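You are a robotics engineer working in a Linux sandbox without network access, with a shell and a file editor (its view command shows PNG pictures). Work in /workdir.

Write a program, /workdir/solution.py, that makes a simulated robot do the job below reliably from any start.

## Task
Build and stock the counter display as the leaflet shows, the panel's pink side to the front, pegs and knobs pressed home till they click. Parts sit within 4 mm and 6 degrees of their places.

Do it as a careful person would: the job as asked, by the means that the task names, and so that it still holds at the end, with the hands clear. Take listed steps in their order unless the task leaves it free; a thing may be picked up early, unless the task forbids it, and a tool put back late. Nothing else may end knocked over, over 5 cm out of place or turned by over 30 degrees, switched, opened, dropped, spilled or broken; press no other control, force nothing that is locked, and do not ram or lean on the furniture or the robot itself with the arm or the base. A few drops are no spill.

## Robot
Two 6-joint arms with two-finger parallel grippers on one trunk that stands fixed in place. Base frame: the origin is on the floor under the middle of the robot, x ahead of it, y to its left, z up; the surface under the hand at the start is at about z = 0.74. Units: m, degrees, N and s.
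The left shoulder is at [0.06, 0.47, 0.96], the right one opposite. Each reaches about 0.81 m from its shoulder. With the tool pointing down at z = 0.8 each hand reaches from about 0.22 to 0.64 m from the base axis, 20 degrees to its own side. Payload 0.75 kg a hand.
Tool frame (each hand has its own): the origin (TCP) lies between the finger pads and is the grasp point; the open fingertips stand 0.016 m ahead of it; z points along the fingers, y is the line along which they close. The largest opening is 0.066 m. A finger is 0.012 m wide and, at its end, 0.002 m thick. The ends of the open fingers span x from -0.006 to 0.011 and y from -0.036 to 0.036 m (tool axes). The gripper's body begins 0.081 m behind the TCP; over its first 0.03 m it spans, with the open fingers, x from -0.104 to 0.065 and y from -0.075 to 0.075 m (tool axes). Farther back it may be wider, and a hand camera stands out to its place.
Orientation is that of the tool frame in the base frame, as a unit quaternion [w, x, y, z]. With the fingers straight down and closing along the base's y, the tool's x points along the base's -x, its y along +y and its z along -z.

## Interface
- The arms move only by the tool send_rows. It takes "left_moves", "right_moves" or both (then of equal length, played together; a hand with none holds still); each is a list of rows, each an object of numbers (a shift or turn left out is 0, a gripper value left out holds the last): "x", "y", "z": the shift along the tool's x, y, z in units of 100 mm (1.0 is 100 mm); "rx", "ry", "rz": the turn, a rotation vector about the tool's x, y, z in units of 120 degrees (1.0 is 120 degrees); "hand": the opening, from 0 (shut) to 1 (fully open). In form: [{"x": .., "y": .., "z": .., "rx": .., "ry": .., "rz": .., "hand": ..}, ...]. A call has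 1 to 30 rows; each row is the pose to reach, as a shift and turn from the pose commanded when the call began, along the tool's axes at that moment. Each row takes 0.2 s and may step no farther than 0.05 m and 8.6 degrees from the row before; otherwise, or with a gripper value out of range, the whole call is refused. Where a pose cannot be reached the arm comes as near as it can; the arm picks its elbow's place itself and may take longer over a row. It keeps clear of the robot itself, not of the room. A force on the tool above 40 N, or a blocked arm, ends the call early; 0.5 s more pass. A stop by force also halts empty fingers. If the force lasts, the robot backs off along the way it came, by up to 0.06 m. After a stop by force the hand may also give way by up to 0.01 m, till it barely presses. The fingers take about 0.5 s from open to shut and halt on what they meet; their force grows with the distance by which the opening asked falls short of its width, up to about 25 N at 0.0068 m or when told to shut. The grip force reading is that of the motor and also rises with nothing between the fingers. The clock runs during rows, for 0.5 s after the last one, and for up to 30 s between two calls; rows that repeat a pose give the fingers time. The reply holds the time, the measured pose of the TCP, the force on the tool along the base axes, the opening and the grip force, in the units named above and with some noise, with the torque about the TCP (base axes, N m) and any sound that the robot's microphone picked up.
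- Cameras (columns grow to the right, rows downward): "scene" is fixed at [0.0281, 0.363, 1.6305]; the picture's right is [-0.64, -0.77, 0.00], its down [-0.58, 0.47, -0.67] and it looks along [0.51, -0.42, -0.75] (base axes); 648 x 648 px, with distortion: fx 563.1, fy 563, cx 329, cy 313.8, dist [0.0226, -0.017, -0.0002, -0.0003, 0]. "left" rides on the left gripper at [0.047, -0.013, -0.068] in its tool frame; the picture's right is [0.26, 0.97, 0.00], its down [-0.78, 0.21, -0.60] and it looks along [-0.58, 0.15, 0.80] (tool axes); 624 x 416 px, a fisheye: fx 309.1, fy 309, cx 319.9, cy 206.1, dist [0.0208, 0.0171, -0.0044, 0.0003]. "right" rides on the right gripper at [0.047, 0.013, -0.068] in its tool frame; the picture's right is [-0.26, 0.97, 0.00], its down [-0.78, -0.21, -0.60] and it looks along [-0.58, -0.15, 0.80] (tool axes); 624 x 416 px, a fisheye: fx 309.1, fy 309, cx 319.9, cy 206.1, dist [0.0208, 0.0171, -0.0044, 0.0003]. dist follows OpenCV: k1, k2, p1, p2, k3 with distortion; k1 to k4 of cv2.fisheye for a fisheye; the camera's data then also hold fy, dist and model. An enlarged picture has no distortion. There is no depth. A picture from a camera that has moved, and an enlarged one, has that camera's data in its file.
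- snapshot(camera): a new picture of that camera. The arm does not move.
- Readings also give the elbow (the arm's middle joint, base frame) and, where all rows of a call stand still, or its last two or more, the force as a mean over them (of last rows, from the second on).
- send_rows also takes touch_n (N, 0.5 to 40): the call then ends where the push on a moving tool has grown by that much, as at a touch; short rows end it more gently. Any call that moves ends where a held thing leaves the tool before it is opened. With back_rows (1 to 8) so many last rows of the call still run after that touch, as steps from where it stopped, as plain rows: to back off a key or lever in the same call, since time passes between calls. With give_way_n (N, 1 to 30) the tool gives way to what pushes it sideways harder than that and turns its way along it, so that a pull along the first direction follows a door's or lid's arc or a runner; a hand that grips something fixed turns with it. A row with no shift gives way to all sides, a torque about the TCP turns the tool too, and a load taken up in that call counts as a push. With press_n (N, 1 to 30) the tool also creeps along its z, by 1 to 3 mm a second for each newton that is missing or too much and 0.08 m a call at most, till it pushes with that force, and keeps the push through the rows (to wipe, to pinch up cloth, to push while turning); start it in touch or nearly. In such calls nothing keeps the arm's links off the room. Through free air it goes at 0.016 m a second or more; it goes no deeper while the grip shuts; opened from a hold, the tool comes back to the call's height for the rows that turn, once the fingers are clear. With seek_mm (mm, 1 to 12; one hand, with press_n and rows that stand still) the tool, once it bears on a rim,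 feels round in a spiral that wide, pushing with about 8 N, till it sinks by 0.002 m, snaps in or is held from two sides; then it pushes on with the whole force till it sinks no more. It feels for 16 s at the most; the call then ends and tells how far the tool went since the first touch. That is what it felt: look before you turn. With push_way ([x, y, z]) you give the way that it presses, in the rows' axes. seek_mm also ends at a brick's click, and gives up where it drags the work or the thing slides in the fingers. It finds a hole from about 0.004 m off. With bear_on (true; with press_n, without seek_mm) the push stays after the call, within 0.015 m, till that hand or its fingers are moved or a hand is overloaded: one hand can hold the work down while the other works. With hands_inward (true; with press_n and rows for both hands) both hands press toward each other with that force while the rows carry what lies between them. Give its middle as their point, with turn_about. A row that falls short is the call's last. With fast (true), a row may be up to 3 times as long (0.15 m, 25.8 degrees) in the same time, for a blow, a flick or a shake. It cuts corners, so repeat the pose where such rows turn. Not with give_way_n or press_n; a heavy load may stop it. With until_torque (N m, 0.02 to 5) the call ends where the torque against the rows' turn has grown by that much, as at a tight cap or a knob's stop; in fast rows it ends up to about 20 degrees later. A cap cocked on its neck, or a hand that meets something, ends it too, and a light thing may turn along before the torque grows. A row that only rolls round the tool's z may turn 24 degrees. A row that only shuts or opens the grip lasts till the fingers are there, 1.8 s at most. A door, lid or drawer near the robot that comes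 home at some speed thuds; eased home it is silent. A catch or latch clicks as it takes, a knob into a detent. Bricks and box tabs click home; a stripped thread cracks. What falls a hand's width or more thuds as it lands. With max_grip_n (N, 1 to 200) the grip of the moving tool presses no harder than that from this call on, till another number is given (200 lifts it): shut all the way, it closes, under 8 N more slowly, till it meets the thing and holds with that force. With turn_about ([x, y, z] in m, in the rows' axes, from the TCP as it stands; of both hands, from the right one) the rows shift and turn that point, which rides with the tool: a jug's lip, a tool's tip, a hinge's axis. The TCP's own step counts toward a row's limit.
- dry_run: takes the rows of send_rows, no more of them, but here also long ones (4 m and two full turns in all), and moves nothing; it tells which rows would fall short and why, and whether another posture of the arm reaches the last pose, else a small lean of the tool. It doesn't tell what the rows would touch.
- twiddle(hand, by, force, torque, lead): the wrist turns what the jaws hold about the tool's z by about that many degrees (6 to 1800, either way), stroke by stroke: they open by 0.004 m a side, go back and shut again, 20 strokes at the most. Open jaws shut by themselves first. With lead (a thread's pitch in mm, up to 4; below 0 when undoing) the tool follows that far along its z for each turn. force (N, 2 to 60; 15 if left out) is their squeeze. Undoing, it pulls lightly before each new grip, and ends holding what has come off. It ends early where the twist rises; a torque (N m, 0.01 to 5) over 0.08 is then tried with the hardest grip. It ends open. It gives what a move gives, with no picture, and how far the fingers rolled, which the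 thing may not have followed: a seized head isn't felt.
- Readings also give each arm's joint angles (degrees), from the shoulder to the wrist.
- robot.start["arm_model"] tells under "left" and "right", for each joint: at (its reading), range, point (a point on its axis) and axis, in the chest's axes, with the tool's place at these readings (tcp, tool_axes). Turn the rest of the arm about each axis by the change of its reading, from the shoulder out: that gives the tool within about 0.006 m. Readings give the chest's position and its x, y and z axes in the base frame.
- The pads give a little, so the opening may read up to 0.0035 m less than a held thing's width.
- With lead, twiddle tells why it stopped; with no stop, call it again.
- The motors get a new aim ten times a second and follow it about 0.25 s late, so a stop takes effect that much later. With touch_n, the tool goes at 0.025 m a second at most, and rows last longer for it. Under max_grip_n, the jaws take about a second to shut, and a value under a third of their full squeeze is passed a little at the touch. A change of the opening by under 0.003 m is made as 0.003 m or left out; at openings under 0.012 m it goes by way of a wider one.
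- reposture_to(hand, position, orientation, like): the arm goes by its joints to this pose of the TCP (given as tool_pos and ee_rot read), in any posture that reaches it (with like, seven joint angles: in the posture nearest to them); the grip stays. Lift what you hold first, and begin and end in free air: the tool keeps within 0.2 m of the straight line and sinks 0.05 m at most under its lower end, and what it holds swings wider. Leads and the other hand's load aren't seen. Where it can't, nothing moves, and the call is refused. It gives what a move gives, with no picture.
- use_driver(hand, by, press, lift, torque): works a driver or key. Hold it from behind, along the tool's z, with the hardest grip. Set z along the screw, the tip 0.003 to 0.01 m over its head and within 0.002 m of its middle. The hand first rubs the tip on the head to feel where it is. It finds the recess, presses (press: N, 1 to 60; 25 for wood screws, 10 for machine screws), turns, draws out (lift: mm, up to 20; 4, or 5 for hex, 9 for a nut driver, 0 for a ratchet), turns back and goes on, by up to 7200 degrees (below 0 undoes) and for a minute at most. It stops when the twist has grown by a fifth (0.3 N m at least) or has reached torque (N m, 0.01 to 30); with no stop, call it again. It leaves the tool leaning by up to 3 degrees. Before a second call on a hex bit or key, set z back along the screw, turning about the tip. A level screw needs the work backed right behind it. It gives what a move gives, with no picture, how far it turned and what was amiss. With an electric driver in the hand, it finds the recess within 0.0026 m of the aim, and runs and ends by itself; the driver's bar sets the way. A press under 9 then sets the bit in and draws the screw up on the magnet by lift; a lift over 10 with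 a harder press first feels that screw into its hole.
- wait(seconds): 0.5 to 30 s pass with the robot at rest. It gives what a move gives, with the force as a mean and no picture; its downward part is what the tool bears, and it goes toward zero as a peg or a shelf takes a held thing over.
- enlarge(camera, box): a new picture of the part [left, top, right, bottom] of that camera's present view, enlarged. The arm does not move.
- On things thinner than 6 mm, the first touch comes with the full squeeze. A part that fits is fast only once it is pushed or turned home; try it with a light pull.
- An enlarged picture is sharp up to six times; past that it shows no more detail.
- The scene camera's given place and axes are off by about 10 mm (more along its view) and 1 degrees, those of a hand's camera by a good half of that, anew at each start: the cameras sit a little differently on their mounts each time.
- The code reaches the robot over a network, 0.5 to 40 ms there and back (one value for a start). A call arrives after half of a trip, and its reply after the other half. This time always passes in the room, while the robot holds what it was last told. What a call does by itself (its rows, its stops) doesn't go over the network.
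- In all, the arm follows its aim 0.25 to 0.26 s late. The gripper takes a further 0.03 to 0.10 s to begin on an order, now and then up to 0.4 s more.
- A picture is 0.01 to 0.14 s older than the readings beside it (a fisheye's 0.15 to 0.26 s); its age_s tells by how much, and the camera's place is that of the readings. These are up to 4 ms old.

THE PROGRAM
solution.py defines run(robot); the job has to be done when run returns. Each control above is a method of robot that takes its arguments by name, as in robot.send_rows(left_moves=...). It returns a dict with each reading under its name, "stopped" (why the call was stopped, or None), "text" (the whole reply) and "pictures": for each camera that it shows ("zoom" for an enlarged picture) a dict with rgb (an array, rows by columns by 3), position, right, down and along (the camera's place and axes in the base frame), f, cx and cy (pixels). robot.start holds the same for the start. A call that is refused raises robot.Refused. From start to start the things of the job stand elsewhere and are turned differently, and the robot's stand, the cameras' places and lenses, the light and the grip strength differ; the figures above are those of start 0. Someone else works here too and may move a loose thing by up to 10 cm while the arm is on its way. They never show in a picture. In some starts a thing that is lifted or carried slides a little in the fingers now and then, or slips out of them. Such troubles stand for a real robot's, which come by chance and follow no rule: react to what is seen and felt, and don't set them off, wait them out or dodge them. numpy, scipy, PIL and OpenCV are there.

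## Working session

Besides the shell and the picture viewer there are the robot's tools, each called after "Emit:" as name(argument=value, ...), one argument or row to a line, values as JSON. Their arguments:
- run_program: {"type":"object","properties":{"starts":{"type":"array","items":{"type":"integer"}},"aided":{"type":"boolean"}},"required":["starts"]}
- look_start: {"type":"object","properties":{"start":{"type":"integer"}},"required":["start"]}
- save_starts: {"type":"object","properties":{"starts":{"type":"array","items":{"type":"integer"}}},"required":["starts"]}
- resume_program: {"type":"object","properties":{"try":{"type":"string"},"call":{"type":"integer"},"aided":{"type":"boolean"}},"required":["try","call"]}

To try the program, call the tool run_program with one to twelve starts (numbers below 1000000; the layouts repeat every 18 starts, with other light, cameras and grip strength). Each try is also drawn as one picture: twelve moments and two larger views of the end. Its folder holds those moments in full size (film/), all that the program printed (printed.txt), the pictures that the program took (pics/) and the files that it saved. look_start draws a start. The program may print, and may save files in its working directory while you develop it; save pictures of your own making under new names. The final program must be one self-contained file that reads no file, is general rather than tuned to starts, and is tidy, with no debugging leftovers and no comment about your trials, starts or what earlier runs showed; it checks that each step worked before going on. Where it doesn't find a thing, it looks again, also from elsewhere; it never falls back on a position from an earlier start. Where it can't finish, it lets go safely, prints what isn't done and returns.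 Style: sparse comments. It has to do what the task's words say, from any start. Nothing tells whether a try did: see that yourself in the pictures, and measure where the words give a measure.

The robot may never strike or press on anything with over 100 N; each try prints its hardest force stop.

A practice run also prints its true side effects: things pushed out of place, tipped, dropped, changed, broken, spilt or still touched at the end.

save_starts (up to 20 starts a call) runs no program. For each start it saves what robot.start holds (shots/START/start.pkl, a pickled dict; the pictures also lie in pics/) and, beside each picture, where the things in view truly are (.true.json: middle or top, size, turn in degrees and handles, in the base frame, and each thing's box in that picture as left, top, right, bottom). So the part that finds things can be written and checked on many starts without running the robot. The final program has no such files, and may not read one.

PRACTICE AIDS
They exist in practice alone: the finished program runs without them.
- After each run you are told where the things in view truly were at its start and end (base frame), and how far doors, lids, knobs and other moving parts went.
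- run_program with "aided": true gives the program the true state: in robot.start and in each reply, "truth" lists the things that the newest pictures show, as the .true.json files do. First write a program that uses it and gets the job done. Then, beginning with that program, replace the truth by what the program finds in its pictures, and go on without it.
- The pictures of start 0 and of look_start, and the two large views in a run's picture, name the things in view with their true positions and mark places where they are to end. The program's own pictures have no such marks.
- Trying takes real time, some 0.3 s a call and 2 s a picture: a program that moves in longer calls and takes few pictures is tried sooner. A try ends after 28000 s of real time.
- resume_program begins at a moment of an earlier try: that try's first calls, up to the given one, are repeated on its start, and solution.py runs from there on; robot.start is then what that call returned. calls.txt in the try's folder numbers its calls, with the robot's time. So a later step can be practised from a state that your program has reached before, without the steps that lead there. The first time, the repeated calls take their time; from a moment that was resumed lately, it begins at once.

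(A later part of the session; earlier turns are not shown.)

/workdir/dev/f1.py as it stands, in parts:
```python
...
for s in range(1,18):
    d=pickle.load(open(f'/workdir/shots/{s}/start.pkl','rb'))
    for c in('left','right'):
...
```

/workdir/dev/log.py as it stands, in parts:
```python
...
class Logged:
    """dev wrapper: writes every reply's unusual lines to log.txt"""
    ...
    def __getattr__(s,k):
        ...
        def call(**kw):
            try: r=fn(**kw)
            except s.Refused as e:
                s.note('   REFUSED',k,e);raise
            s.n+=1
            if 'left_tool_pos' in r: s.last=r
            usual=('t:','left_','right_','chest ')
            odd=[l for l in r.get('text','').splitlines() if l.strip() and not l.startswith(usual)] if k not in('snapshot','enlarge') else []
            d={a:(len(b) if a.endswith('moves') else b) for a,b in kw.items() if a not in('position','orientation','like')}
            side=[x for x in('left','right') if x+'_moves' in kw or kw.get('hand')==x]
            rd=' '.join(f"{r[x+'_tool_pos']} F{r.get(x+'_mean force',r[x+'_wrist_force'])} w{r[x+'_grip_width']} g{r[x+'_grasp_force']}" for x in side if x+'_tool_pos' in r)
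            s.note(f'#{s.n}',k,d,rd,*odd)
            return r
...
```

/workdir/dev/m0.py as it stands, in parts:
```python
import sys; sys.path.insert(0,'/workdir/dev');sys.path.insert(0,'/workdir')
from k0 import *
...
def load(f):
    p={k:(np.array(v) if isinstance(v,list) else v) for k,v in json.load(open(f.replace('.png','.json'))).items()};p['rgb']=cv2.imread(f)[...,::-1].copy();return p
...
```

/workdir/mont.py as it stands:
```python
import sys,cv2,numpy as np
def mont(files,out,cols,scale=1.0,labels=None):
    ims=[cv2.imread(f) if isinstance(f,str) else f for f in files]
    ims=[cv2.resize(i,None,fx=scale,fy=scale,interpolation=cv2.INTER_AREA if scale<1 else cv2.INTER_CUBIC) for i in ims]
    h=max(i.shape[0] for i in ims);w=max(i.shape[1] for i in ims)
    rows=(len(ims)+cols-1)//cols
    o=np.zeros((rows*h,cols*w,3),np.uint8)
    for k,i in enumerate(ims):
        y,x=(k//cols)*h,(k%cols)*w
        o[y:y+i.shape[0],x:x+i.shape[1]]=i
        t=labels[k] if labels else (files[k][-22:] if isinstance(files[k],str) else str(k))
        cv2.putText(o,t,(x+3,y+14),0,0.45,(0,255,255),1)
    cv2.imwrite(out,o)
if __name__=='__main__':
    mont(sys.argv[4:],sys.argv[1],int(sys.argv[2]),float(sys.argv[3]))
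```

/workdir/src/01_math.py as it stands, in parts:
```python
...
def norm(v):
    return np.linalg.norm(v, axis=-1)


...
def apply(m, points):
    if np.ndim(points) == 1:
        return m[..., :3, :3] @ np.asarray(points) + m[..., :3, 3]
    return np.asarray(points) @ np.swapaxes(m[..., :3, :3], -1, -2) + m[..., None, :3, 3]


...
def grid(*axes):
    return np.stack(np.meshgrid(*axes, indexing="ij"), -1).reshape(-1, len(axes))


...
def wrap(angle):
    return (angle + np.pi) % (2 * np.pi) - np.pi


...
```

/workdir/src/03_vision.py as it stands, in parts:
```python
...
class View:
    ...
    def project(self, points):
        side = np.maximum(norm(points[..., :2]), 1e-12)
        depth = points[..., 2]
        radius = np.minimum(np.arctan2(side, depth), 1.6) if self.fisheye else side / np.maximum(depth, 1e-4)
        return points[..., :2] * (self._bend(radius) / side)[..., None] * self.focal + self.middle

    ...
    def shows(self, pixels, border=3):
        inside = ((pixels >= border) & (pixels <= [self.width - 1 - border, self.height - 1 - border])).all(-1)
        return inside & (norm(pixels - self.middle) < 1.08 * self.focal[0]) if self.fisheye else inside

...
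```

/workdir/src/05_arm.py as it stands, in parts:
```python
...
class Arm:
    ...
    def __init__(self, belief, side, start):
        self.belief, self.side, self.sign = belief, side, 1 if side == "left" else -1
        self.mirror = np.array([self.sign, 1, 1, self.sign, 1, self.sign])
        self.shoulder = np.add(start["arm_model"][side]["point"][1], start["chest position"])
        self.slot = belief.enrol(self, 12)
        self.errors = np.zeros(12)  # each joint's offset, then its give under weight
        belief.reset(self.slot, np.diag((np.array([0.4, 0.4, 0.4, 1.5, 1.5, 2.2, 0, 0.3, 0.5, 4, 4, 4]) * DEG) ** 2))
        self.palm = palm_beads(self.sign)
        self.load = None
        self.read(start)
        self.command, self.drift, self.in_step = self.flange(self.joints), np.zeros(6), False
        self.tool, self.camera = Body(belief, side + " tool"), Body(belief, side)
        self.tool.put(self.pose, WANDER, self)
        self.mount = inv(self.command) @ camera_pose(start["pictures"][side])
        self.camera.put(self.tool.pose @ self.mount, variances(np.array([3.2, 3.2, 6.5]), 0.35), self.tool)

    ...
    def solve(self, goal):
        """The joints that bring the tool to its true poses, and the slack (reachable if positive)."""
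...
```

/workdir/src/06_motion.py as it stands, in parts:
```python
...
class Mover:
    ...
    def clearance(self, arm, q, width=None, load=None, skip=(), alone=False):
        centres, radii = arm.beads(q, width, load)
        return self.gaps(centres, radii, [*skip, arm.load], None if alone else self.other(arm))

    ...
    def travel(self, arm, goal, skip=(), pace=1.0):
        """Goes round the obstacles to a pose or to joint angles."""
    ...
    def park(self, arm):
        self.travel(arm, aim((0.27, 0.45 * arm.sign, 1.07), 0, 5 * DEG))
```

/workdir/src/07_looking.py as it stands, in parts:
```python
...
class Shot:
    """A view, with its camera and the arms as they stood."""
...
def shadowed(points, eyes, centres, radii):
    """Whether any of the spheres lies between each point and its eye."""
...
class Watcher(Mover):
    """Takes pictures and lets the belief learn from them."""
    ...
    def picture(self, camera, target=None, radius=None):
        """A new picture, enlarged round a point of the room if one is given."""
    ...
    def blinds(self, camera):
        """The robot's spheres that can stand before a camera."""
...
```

View /workdir/v/a.png

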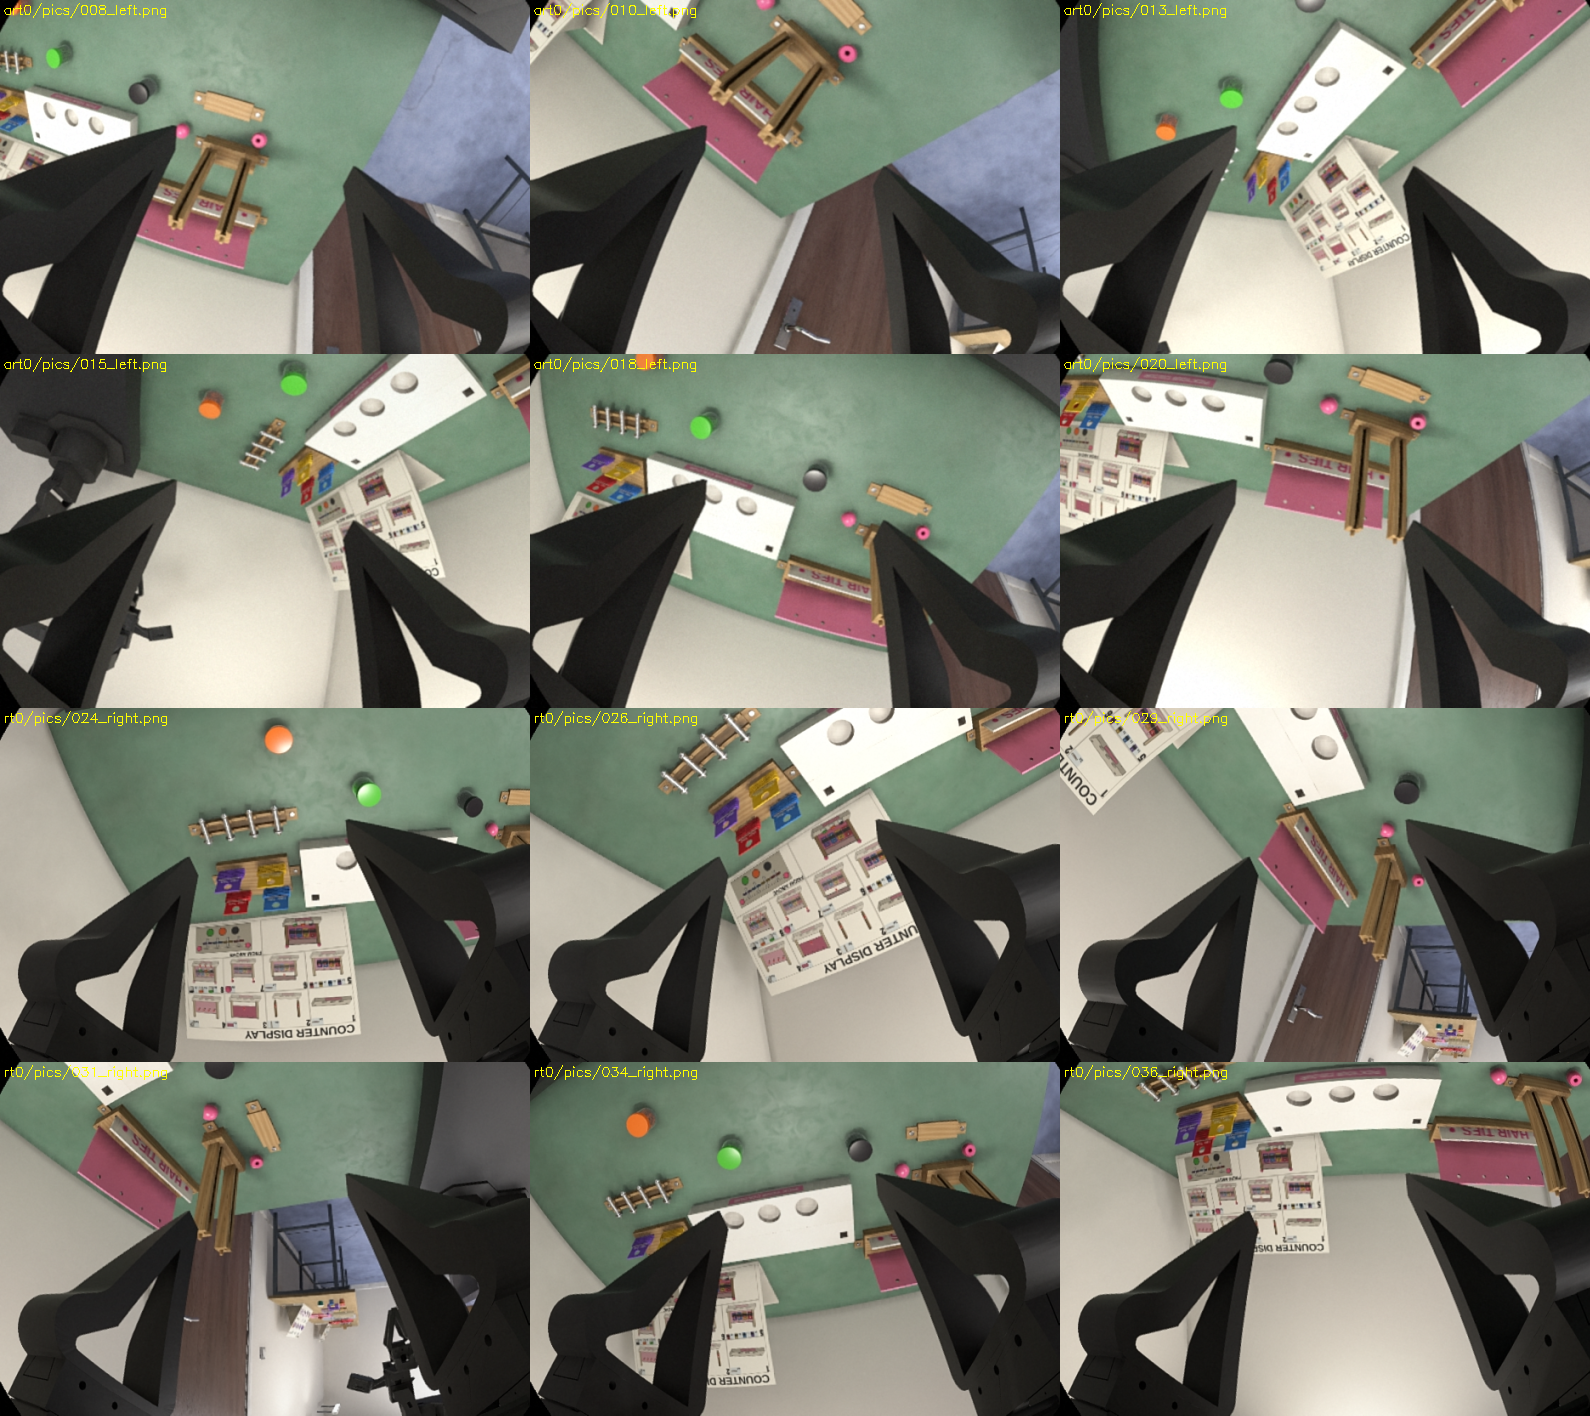

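```bash
cd /workdir; cat > dev/s1.py <<'EOF'
from lib import *
class R: pass
r=R();r.start=pickle.load(open('/workdir/shots/0/start.pkl','rb'))
w=Watcher(r);rng=np.random.default_rng(1)
cells=grid(np.arange(.24,.77,.03),np.arange(-.52,.42,.03),[.76])
cand=[]
arm=w.left
for arm in w.arms: arm.joints=arm.solve(aim((0.27,0.45*arm.sign,1.07),0,5*DEG))[0]
def vis(arm,P):
    x,y,z,az,tilt,roll=P
    G=aim((x,y*arm.sign,z),az*DEG*arm.sign,tilt*DEG,roll*DEG*arm.sign);q,sl=arm.solve(G)
    if sl<.15 or w.clearance(arm,q[None])[0]<.04: return None
    old=arm.joints;arm.joints=q;cam=arm.camera.pose;sp=w.blinds(arm.camera);arm.joints=old
    lens=w.lenses[arm.side];pc=apply(inv(cam),cells)
    v=lens.shows(lens.project(pc),20)&~shadowed(cells,cam[:3,3],sp[:,:3],sp[:,3]*1.3+.002)
    d=norm(pc);steep=(cam[2,3]-cells[:,2])/d
    return v*np.clip((.42/d)**2,0,1)*steep,q
while len(cand)<1500:
    P=(round(rng.uniform(.28,.5),2),round(rng.uniform(-.05,.4),2),round(rng.uniform(1.05,1.14),2),0,0,0)
    az,tilt,roll=rng.integers(-18,18)*10,rng.integers(0,6)*5,rng.integers(-12,13)*10
    if tilt==0: az=0
    P=P[:3]+(az,tilt,int(wrap((roll+az)*DEG)/DEG+360.5)-360)
    a=vis(w.left,P)
    if a is None: continue
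    b=vis(w.right,P)
    if b is None: continue
    cand.append((P,a[0],b[0],a[1]))
A=np.array([c[1] for c in cand]);B=np.array([c[2] for c in cand]);Q=np.array([c[3] for c in cand])
basez=(cells[:,0]>.45)&(cells[:,0]<.68)&(abs(cells[:,1]+.05)<.2)
def score(ix):
    a,b=A[ix].sum(0),B[ix].sum(0)
    return np.log(.3+a+b).mean()+.25*np.log(.3+a[basez]).mean()+.25*np.log(.3+b[basez]).mean()+.05*np.log(Q[ix].std(0)[[0,3,4,5]]+.1).sum()
ix=list(range(5))
for it in range(4):
    for k in range(5):
        ix[k]=max(range(len(cand)),key=lambda j:score(ix[:k]+[j]+ix[k+1:]) if j not in ix[:k]+ix[k+1:] else -9)
for j in ix: print(cand[j][0],(Q[j]/DEG).round())
n=((A[ix]>0).sum(0)+(B[ix]>0).sum(0)).reshape(18,-1)
for row in n[::-1]: print(''.join('%x'%v for v in row[::-1]))
EOF
cd dev && python3 s1.py
```

```text
(0.39, 0.14, 1.07, np.int64(-140), np.int64(25), -120) [ 35.  26.  55.  25. 105.  20.]
(0.43, 0.09, 1.1, np.int64(-110), np.int64(25), -130) [ 37.  35.  34.  24. 102.  64.]
(0.47, 0.09, 1.08, np.int64(-50), np.int64(25), -130) [ 42.  25.  55.   4.  76. 121.]
(0.39, 0.18, 1.12, np.int64(50), np.int64(25), 150) [ 52.  20.  54. -26. 109. -56.]
(0.49, 0.4, 1.05, np.int64(160), np.int64(10), -120) [ 10.  23.  61.  -2. 106. -70.]
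55455556666688886566555455555443
56446666776688886577756654655533
55555667876799897678876655655433
456666778888aaaa9888877566554333
456667778888aaaa9888878766644333
556777778888aaaa9888787776553333
556667789889aaaa9889877766554333
455666778999aaaa9999777666554431
465666677999aaaa9999766666644432
455766667999aaaa9997666675544422
445667766899aaaaa988667665544222
445666676789aaaaa986766665444222
44566766678aaaaaa876666665444222
4456555544699aa99754455576443222
55566555445678886544455576564332
34466555445666666654455664433332
24466655456654456654455664433211
23355544345433434543345553431111
```

```bash
cd /workdir; cat > solution.py <<'EOF'
import sys; sys.path.insert(0,'/workdir/dev')
from lib import *
from log import Logged
SURVEY = np.array([[10, 23, 61, -2, 102, -70], [52, 20, 54, -26, 103, -56], [35, 26, 55, 25, 103, 20], [37, 35, 34, 24, 100, 64], [42, 25, 55, 4, 76, 121]])*DEG
def run(robot):
    robot=Logged(robot);t0=time.time();w=Watcher(robot);out=[]
    for arm in w.arms: w.park(arm)
    def keep(cam,*a): out.append((cam.name,w.picture(cam,*a),Shot(None,None,w.arms).stance))
    keep(w.scene);keep(w.scene,np.array([.8,-.52,.8]),.14)
    for arm in w.arms:
        for q in SURVEY:
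            w.travel(arm,q*arm.mirror);keep(arm.camera)
        w.park(arm)
    k=min(range(18),key=lambda s:norm(np.subtract(pickle.load(open(f'/workdir/shots/{s}/start.pkl','rb'))['pictures']['scene']['position'],robot.start['pictures']['scene']['position'])))
    pickle.dump((robot.start,out),open(f'/workdir/data/sv_{k}.pkl','wb'));print(k,round(time.time()-t0))
EOF
```

```text
(no output)
```

Emit:
run_program(
  starts=[0,1,4,9,11,14,16,6],
)

```text
start 0: the program ran to its end; ended at 47 s after 28 calls; force stops 0; side effects: none; picture: runs/017_start0/film.png
truly, at the start (base frame, m): display base middle [0.605, -0.134, 0.757], turned -91.0 degrees; grooved post middle [0.555, 0.28, 0.854], turned -180.0 degrees; grooved post middle [0.555, 0.21, 0.854], turned -180.0 degrees; pink peg panel middle [0.746, 0.2, 0.81], turned -90.0 degrees; header sign middle [0.695, 0.2, 0.769], turned -90.0 degrees; red hair tie card middle [0.625, -0.442, 0.784], turned -90.0 degrees; yellow hair tie card middle [0.565, -0.358, 0.784], turned -90.0 degrees; blue hair tie card middle [0.625, -0.358, 0.784], turned -90.0 degrees; purple hair tie card middle [0.565, -0.442, 0.784], turned -90.0 degrees; black elastics tub middle [0.466, 0.053, 0.761], turned 86.0 degrees; orange elastics tub middle [0.322, -0.303, 0.761], turned 94.0 degrees; green elastics tub middle [0.43, -0.168, 0.761], turned 79.0 degrees; pink post knob middle [0.505, 0.294, 0.752], turned -87.0 degrees; pink post knob middle [0.532, 0.142, 0.754], turned 82.0 degrees; display peg middle [0.466, -0.331, 0.761], turned -90.0 degrees; display peg middle [0.466, -0.377, 0.761], turned -90.0 degrees
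truly, at the end (base frame, m): display base middle [0.605, -0.134, 0.757], turned -91.0 degrees; grooved post middle [0.555, 0.28, 0.854], turned -180.0 degrees; grooved post middle [0.555, 0.21, 0.854], turned -180.0 degrees; pink peg panel middle [0.746, 0.2, 0.81], turned -90.0 degrees; header sign middle [0.695, 0.2, 0.769], turned -90.0 degrees; red hair tie card middle [0.625, -0.442, 0.784], turned -90.0 degrees; yellow hair tie card middle [0.565, -0.358, 0.784], turned -90.0 degrees; blue hair tie card middle [0.625, -0.358, 0.784], turned -90.0 degrees; purple hair tie card middle [0.565, -0.442, 0.784], turned -90.0 degrees; black elastics tub middle [0.466, 0.053, 0.761], turned 86.0 degrees; orange elastics tub middle [0.322, -0.303, 0.761], turned 94.0 degrees; green elastics tub middle [0.43, -0.168, 0.761], turned 79.0 degrees; pink post knob middle [0.505, 0.293, 0.752], turned -87.0 degrees; pink post knob middle [0.532, 0.142, 0.754], turned 82.0 degrees; display peg middle [0.466, -0.331, 0.761], turned -90.0 degrees; display peg middle [0.466, -0.377, 0.761], turned -90.0 degrees
0 59

start 1: the program ran to its end; ended at 47 s after 28 calls; force stops 0; side effects: none; picture: runs/017_start1/film.png
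truly, at the start (base frame, m): display base middle [0.576, -0.11, 0.757], turned -88.0 degrees; grooved post middle [0.555, 0.28, 0.854], turned -180.0 degrees; grooved post middle [0.555, 0.21, 0.854], turned -180.0 degrees; pink peg panel middle [0.746, 0.2, 0.81], turned -90.0 degrees; header sign middle [0.695, 0.2, 0.769], turned -90.0 degrees; red hair tie card middle [0.625, -0.442, 0.784], turned -90.0 degrees; yellow hair tie card middle [0.565, -0.358, 0.784], turned -90.0 degrees; blue hair tie card middle [0.625, -0.358, 0.784], turned -90.0 degrees; purple hair tie card middle [0.565, -0.442, 0.784], turned -90.0 degrees; black elastics tub middle [0.281, -0.274, 0.761], turned -179.0 degrees; orange elastics tub middle [0.363, -0.17, 0.761], turned -69.0 degrees; green elastics tub middle [0.403, -0.005, 0.761], turned -31.0 degrees; pink post knob middle [0.474, 0.348, 0.754], turned -40.0 degrees; pink post knob middle [0.522, 0.101, 0.752], turned 23.0 degrees; display peg middle [0.466, -0.331, 0.761], turned -90.0 degrees; display peg middle [0.466, -0.377, 0.761], turned -90.0 degrees
truly, at the end (base frame, m): display base middle [0.576, -0.11, 0.757], turned -88.0 degrees; grooved post middle [0.555, 0.28, 0.854], turned -180.0 degrees; grooved post middle [0.555, 0.21, 0.854], turned -180.0 degrees; pink peg panel middle [0.746, 0.2, 0.81], turned -90.0 degrees; header sign middle [0.695, 0.2, 0.769], turned -90.0 degrees; red hair tie card middle [0.625, -0.442, 0.784], turned -90.0 degrees; yellow hair tie card middle [0.565, -0.358, 0.784], turned -90.0 degrees; blue hair tie card middle [0.625, -0.358, 0.784], turned -90.0 degrees; purple hair tie card middle [0.565, -0.442, 0.784], turned -90.0 degrees; black elastics tub middle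 [0.281, -0.274, 0.761], turned -179.0 degrees; orange elastics tub middle [0.363, -0.17, 0.761], turned -69.0 degrees; green elastics tub middle [0.403, -0.005, 0.761], turned -31.0 degrees; pink post knob middle [0.474, 0.348, 0.754], turned -40.0 degrees; pink post knob middle [0.522, 0.101, 0.752], turned 23.0 degrees; display peg middle [0.466, -0.331, 0.761], turned -90.0 degrees; display peg middle [0.466, -0.377, 0.761], turned -90.0 degrees
1 60

start 4: the program ran to its end; ended at 47 s after 28 calls; force stops 0; side effects: none; picture: runs/017_start4/film.png
truly, at the start (base frame, m): display base middle [0.416, -0.096, 0.757], turned 19.0 degrees; grooved post middle [0.555, 0.28, 0.854], turned -180.0 degrees; grooved post middle [0.555, 0.21, 0.854], turned -180.0 degrees; pink peg panel middle [0.746, 0.2, 0.81], turned -90.0 degrees; header sign middle [0.695, 0.2, 0.769], turned -90.0 degrees; red hair tie card middle [0.625, -0.442, 0.784], turned -90.0 degrees; yellow hair tie card middle [0.565, -0.358, 0.784], turned -90.0 degrees; blue hair tie card middle [0.625, -0.358, 0.784], turned -90.0 degrees; purple hair tie card middle [0.565, -0.442, 0.784], turned -90.0 degrees; black elastics tub middle [0.659, -0.135, 0.761], turned -161.0 degrees; orange elastics tub middle [0.388, 0.1, 0.761], turned 110.0 degrees; green elastics tub middle [0.541, 0.079, 0.761], turned -23.0 degrees; pink post knob middle [0.479, 0.28, 0.756], turned -3.0 degrees; pink post knob middle [0.45, 0.068, 0.752], turned -13.0 degrees; display peg middle [0.466, -0.331, 0.761], turned -90.0 degrees; display peg middle [0.466, -0.377, 0.761], turned -90.0 degrees
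truly, at the end (base frame, m): display base middle [0.416, -0.096, 0.757], turned 19.0 degrees; grooved post middle [0.555, 0.28, 0.854], turned -180.0 degrees; grooved post middle [0.555, 0.21, 0.854], turned -180.0 degrees; pink peg panel middle [0.746, 0.2, 0.81], turned -90.0 degrees; header sign middle [0.695, 0.2, 0.769], turned -90.0 degrees; red hair tie card middle [0.625, -0.442, 0.784], turned -90.0 degrees; yellow hair tie card middle [0.565, -0.358, 0.784], turned -90.0 degrees; blue hair tie card middle [0.625, -0.358, 0.784], turned -90.0 degrees; purple hair tie card middle [0.565, -0.442, 0.784], turned -90.0 degrees; black elastics tub middle [0.659, -0.135, 0.761], turned -161.0 degrees; orange elastics tub middle [0.388, 0.1, 0.761], turned 110.0 degrees; green elastics tub middle [0.541, 0.079, 0.761], turned -23.0 degrees; pink post knob middle [0.479, 0.28, 0.756], turned -3.0 degrees; pink post knob middle [0.45, 0.068, 0.752], turned -13.0 degrees; display peg middle [0.466, -0.331, 0.761], turned -90.0 degrees; display peg middle [0.466, -0.377, 0.761], turned -90.0 degrees
4 47

start 9: the program ran to its end; ended at 47 s after 28 calls; force stops 0; side effects: none; picture: runs/017_start9/film.png
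truly, at the start (base frame, m): display base middle [0.64, -0.129, 0.757], turned 98.0 degrees; grooved post middle [0.555, 0.28, 0.854], turned -180.0 degrees; grooved post middle [0.555, 0.21, 0.854], turned -180.0 degrees; pink peg panel middle [0.746, 0.2, 0.81], turned -90.0 degrees; header sign middle [0.695, 0.2, 0.769], turned -90.0 degrees; red hair tie card middle [0.625, -0.442, 0.784], turned -90.0 degrees; yellow hair tie card middle [0.565, -0.358, 0.784], turned -90.0 degrees; blue hair tie card middle [0.625, -0.358, 0.784], turned -90.0 degrees; purple hair tie card middle [0.565, -0.442, 0.784], turned -90.0 degrees; black elastics tub middle [0.516, 0.097, 0.761], turned -58.0 degrees; orange elastics tub middle [0.503, -0.26, 0.761], turned -177.0 degrees; green elastics tub middle [0.375, -0.324, 0.761], turned 89.0 degrees; pink post knob middle [0.402, 0.293, 0.752], turned 83.0 degrees; pink post knob middle [0.458, 0.104, 0.752], turned -138.0 degrees; display peg middle [0.466, -0.331, 0.761], turned -90.0 degrees; display peg middle [0.466, -0.377, 0.761], turned -90.0 degrees
truly, at the end (base frame, m): display base middle [0.64, -0.129, 0.757], turned 98.0 degrees; grooved post middle [0.555, 0.28, 0.854], turned -180.0 degrees; grooved post middle [0.555, 0.21, 0.854], turned -180.0 degrees; pink peg panel middle [0.746, 0.2, 0.81], turned -90.0 degrees; header sign middle [0.695, 0.2, 0.769], turned -90.0 degrees; red hair tie card middle [0.625, -0.442, 0.784], turned -90.0 degrees; yellow hair tie card middle [0.565, -0.358, 0.784], turned -90.0 degrees; blue hair tie card middle [0.625, -0.358, 0.784], turned -90.0 degrees; purple hair tie card middle [0.565, -0.442, 0.784], turned -90.0 degrees; black elastics tub middle [0.516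, 0.097, 0.761], turned -58.0 degrees; orange elastics tub middle [0.503, -0.26, 0.761], turned -177.0 degrees; green elastics tub middle [0.375, -0.324, 0.761], turned 89.0 degrees; pink post knob middle [0.402, 0.293, 0.752], turned 83.0 degrees; pink post knob middle [0.458, 0.104, 0.752], turned -138.0 degrees; display peg middle [0.466, -0.331, 0.761], turned -90.0 degrees; display peg middle [0.466, -0.377, 0.761], turned -90.0 degrees
9 59

start 11: the program ran to its end; ended at 46 s after 28 calls; force stops 0; side effects: none; picture: runs/017_start11/film.png
truly, at the start (base frame, m): display base middle [0.354, -0.033, 0.757], turned -180.0 degrees; grooved post middle [0.555, 0.28, 0.854], turned -180.0 degrees; grooved post middle [0.555, 0.21, 0.854], turned -180.0 degrees; pink peg panel middle [0.746, 0.2, 0.81], turned -90.0 degrees; header sign middle [0.695, 0.2, 0.769], turned -90.0 degrees; red hair tie card middle [0.625, -0.442, 0.784], turned -90.0 degrees; yellow hair tie card middle [0.565, -0.358, 0.784], turned -90.0 degrees; blue hair tie card middle [0.625, -0.358, 0.784], turned -90.0 degrees; purple hair tie card middle [0.565, -0.442, 0.784], turned -90.0 degrees; black elastics tub middle [0.362, 0.131, 0.761], turned 100.0 degrees; orange elastics tub middle [0.392, -0.16, 0.761], turned 13.0 degrees; green elastics tub middle [0.615, 0.18, 0.761], turned 121.0 degrees; pink post knob middle [0.504, 0.343, 0.754], turned 42.0 degrees; pink post knob middle [0.464, 0.235, 0.76], turned 71.0 degrees; display peg middle [0.466, -0.331, 0.761], turned -90.0 degrees; display peg middle [0.466, -0.377, 0.761], turned -90.0 degrees
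truly, at the end (base frame, m): display base middle [0.354, -0.033, 0.757], turned -180.0 degrees; grooved post middle [0.555, 0.28, 0.854], turned -180.0 degrees; grooved post middle [0.555, 0.21, 0.854], turned -180.0 degrees; pink peg panel middle [0.746, 0.2, 0.81], turned -90.0 degrees; header sign middle [0.695, 0.2, 0.769], turned -90.0 degrees; red hair tie card middle [0.625, -0.442, 0.784], turned -90.0 degrees; yellow hair tie card middle [0.565, -0.358, 0.784], turned -90.0 degrees; blue hair tie card middle [0.625, -0.358, 0.784], turned -90.0 degrees; purple hair tie card middle [0.565, -0.442, 0.784], turned -90.0 degrees; black elastics tub middle [0.362, 0.131, 0.761], turned 100.0 degrees; orange elastics tub middle [0.392, -0.16, 0.761], turned 13.0 degrees; green elastics tub middle [0.615, 0.18, 0.761], turned 121.0 degrees; pink post knob middle [0.504, 0.343, 0.754], turned 42.0 degrees; pink post knob middle [0.464, 0.235, 0.76], turned 71.0 degrees; display peg middle [0.466, -0.331, 0.761], turned -90.0 degrees; display peg middle [0.466, -0.377, 0.761], turned -90.0 degrees
11 57

start 14: the program ran to its end; ended at 48 s after 28 calls; force stops 0; side effects: none; picture: runs/017_start14/film.png
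truly, at the start (base frame, m): display base middle [0.579, -0.111, 0.757], turned -82.0 degrees; grooved post middle [0.555, 0.28, 0.854], turned -180.0 degrees; grooved post middle [0.555, 0.21, 0.854], turned -180.0 degrees; pink peg panel middle [0.746, 0.2, 0.81], turned -90.0 degrees; header sign middle [0.695, 0.2, 0.769], turned -90.0 degrees; red hair tie card middle [0.625, -0.442, 0.784], turned -90.0 degrees; yellow hair tie card middle [0.565, -0.358, 0.784], turned -90.0 degrees; blue hair tie card middle [0.625, -0.358, 0.784], turned -90.0 degrees; purple hair tie card middle [0.565, -0.442, 0.784], turned -90.0 degrees; black elastics tub middle [0.321, -0.28, 0.761], turned 93.0 degrees; orange elastics tub middle [0.714, -0.351, 0.761], turned -6.0 degrees; green elastics tub middle [0.337, 0.09, 0.761], turned 44.0 degrees; pink post knob middle [0.466, 0.296, 0.755], turned -70.0 degrees; pink post knob middle [0.589, 0.119, 0.752], turned 162.0 degrees; display peg middle [0.466, -0.331, 0.761], turned -90.0 degrees; display peg middle [0.466, -0.377, 0.761], turned -90.0 degrees
truly, at the end (base frame, m): display base middle [0.579, -0.111, 0.757], turned -82.0 degrees; grooved post middle [0.555, 0.28, 0.854], turned -180.0 degrees; grooved post middle [0.555, 0.21, 0.854], turned -180.0 degrees; pink peg panel middle [0.746, 0.2, 0.81], turned -90.0 degrees; header sign middle [0.695, 0.2, 0.769], turned -90.0 degrees; red hair tie card middle [0.625, -0.442, 0.784], turned -90.0 degrees; yellow hair tie card middle [0.565, -0.358, 0.784], turned -90.0 degrees; blue hair tie card middle [0.625, -0.358, 0.784], turned -90.0 degrees; purple hair tie card middle [0.565, -0.442, 0.784], turned -90.0 degrees; black elastics tub middle [0.321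, -0.28, 0.761], turned 93.0 degrees; orange elastics tub middle [0.714, -0.351, 0.761], turned -6.0 degrees; green elastics tub middle [0.337, 0.09, 0.761], turned 44.0 degrees; pink post knob middle [0.466, 0.296, 0.755], turned -70.0 degrees; pink post knob middle [0.589, 0.119, 0.752], turned 162.0 degrees; display peg middle [0.466, -0.331, 0.761], turned -90.0 degrees; display peg middle [0.466, -0.377, 0.761], turned -90.0 degrees
14 61

start 16: the program ran to its end; ended at 47 s after 28 calls; force stops 0; side effects: none; picture: runs/017_start16/film.png
truly, at the start (base frame, m): display base middle [0.557, -0.015, 0.757], turned -89.0 degrees; grooved post middle [0.555, 0.33, 0.854], turned -180.0 degrees; grooved post middle [0.555, 0.26, 0.854], turned -180.0 degrees; pink peg panel middle [0.746, 0.25, 0.81], turned -90.0 degrees; header sign middle [0.695, 0.25, 0.769], turned -90.0 degrees; red hair tie card middle [0.625, -0.392, 0.784], turned -90.0 degrees; yellow hair tie card middle [0.565, -0.308, 0.784], turned -90.0 degrees; blue hair tie card middle [0.625, -0.308, 0.784], turned -90.0 degrees; purple hair tie card middle [0.565, -0.392, 0.784], turned -90.0 degrees; black elastics tub middle [0.428, 0.07, 0.761], turned -54.0 degrees; orange elastics tub middle [0.351, 0.0, 0.761], turned 4.0 degrees; green elastics tub middle [0.345, -0.297, 0.761], turned -43.0 degrees; pink post knob middle [0.446, 0.381, 0.752], turned -178.0 degrees; pink post knob middle [0.456, 0.18, 0.752], turned -132.0 degrees; display peg middle [0.466, -0.281, 0.761], turned -90.0 degrees; display peg middle [0.466, -0.327, 0.761], turned -90.0 degrees
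truly, at the end (base frame, m): display base middle [0.557, -0.015, 0.757], turned -89.0 degrees; grooved post middle [0.555, 0.33, 0.854], turned -180.0 degrees; grooved post middle [0.555, 0.26, 0.854], turned -180.0 degrees; pink peg panel middle [0.746, 0.25, 0.81], turned -90.0 degrees; header sign middle [0.695, 0.25, 0.769], turned -90.0 degrees; red hair tie card middle [0.625, -0.392, 0.784], turned -90.0 degrees; yellow hair tie card middle [0.565, -0.308, 0.784], turned -90.0 degrees; blue hair tie card middle [0.625, -0.308, 0.784], turned -90.0 degrees; purple hair tie card middle [0.565, -0.392, 0.784], turned -90.0 degrees; black elastics tub middle [0.428, 0.07, 0.761], turned -54.0 degrees; orange elastics tub middle [0.351, 0.0, 0.761], turned 4.0 degrees; green elastics tub middle [0.345, -0.297, 0.761], turned -43.0 degrees; pink post knob middle [0.446, 0.381, 0.752], turned -178.0 degrees; pink post knob middle [0.456, 0.18, 0.752], turned -132.0 degrees; display peg middle [0.466, -0.281, 0.761], turned -90.0 degrees; display peg middle [0.466, -0.327, 0.761], turned -90.0 degrees
16 58

start 6: the program ran to its end; ended at 47 s after 28 calls; force stops 0; side effects: none; picture: runs/017_start6/film.png
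truly, at the start (base frame, m): display base middle [0.577, -0.071, 0.757], turned 90.0 degrees; grooved post middle [0.555, 0.28, 0.854], turned -180.0 degrees; grooved post middle [0.555, 0.21, 0.854], turned -180.0 degrees; pink peg panel middle [0.746, 0.2, 0.81], turned -90.0 degrees; header sign middle [0.695, 0.2, 0.769], turned -90.0 degrees; red hair tie card middle [0.625, -0.442, 0.784], turned -90.0 degrees; yellow hair tie card middle [0.565, -0.358, 0.784], turned -90.0 degrees; blue hair tie card middle [0.625, -0.358, 0.784], turned -90.0 degrees; purple hair tie card middle [0.565, -0.442, 0.784], turned -90.0 degrees; black elastics tub middle [0.393, 0.206, 0.761], turned 9.0 degrees; orange elastics tub middle [0.376, -0.051, 0.761], turned 50.0 degrees; green elastics tub middle [0.393, 0.123, 0.761], turned -21.0 degrees; pink post knob middle [0.46, 0.248, 0.76], turned -90.0 degrees; pink post knob middle [0.427, 0.019, 0.752], turned 119.0 degrees; display peg middle [0.466, -0.331, 0.761], turned -90.0 degrees; display peg middle [0.466, -0.377, 0.761], turned -90.0 degrees
truly, at the end (base frame, m): display base middle [0.577, -0.071, 0.757], turned 90.0 degrees; grooved post middle [0.555, 0.28, 0.854], turned -180.0 degrees; grooved post middle [0.555, 0.21, 0.854], turned -180.0 degrees; pink peg panel middle [0.746, 0.2, 0.81], turned -90.0 degrees; header sign middle [0.695, 0.2, 0.769], turned -90.0 degrees; red hair tie card middle [0.625, -0.442, 0.784], turned -90.0 degrees; yellow hair tie card middle [0.565, -0.358, 0.784], turned -90.0 degrees; blue hair tie card middle [0.625, -0.358, 0.784], turned -90.0 degrees; purple hair tie card middle [0.565, -0.442, 0.784], turned -90.0 degrees; black elastics tub middle [0.393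, 0.206, 0.761], turned 9.0 degrees; orange elastics tub middle [0.376, -0.051, 0.761], turned 50.0 degrees; green elastics tub middle [0.393, 0.123, 0.761], turned -21.0 degrees; pink post knob middle [0.46, 0.248, 0.76], turned -90.0 degrees; pink post knob middle [0.427, 0.019, 0.752], turned 119.0 degrees; display peg middle [0.466, -0.331, 0.761], turned -90.0 degrees; display peg middle [0.466, -0.377, 0.761], turned -90.0 degrees
6 48
```

```bash
cd /workdir; python3 - <<'EOF'
import pickle,cv2,numpy as np
from mont import mont
ims=[];full=[]
for k in (0,1,4,6,9,11,14,16):
    st,out=pickle.load(open(f'data/sv_{k}.pkl','rb'))
    ims.append(np.ascontiguousarray(out[1][1]['rgb'][...,::-1]));full.append(np.ascontiguousarray(out[0][1]['rgb'][...,::-1]))
    print(k,ims[-1].shape,out[1][1]['f'])
mont(ims,'v/a.png',4,0.62);mont(full,'v/b.png',4,0.7)
EOF
```

```text
0 (648, 648, 3) 3319.8
1 (648, 648, 3) 5299.6
4 (648, 648, 3) 3495.9
6 (648, 648, 3) 3319.5
9 (648, 648, 3) 2526.4
11 (648, 648, 3) 3043.5
14 (648, 648, 3) 3318.1
16 (648, 648, 3) 4332.2
```

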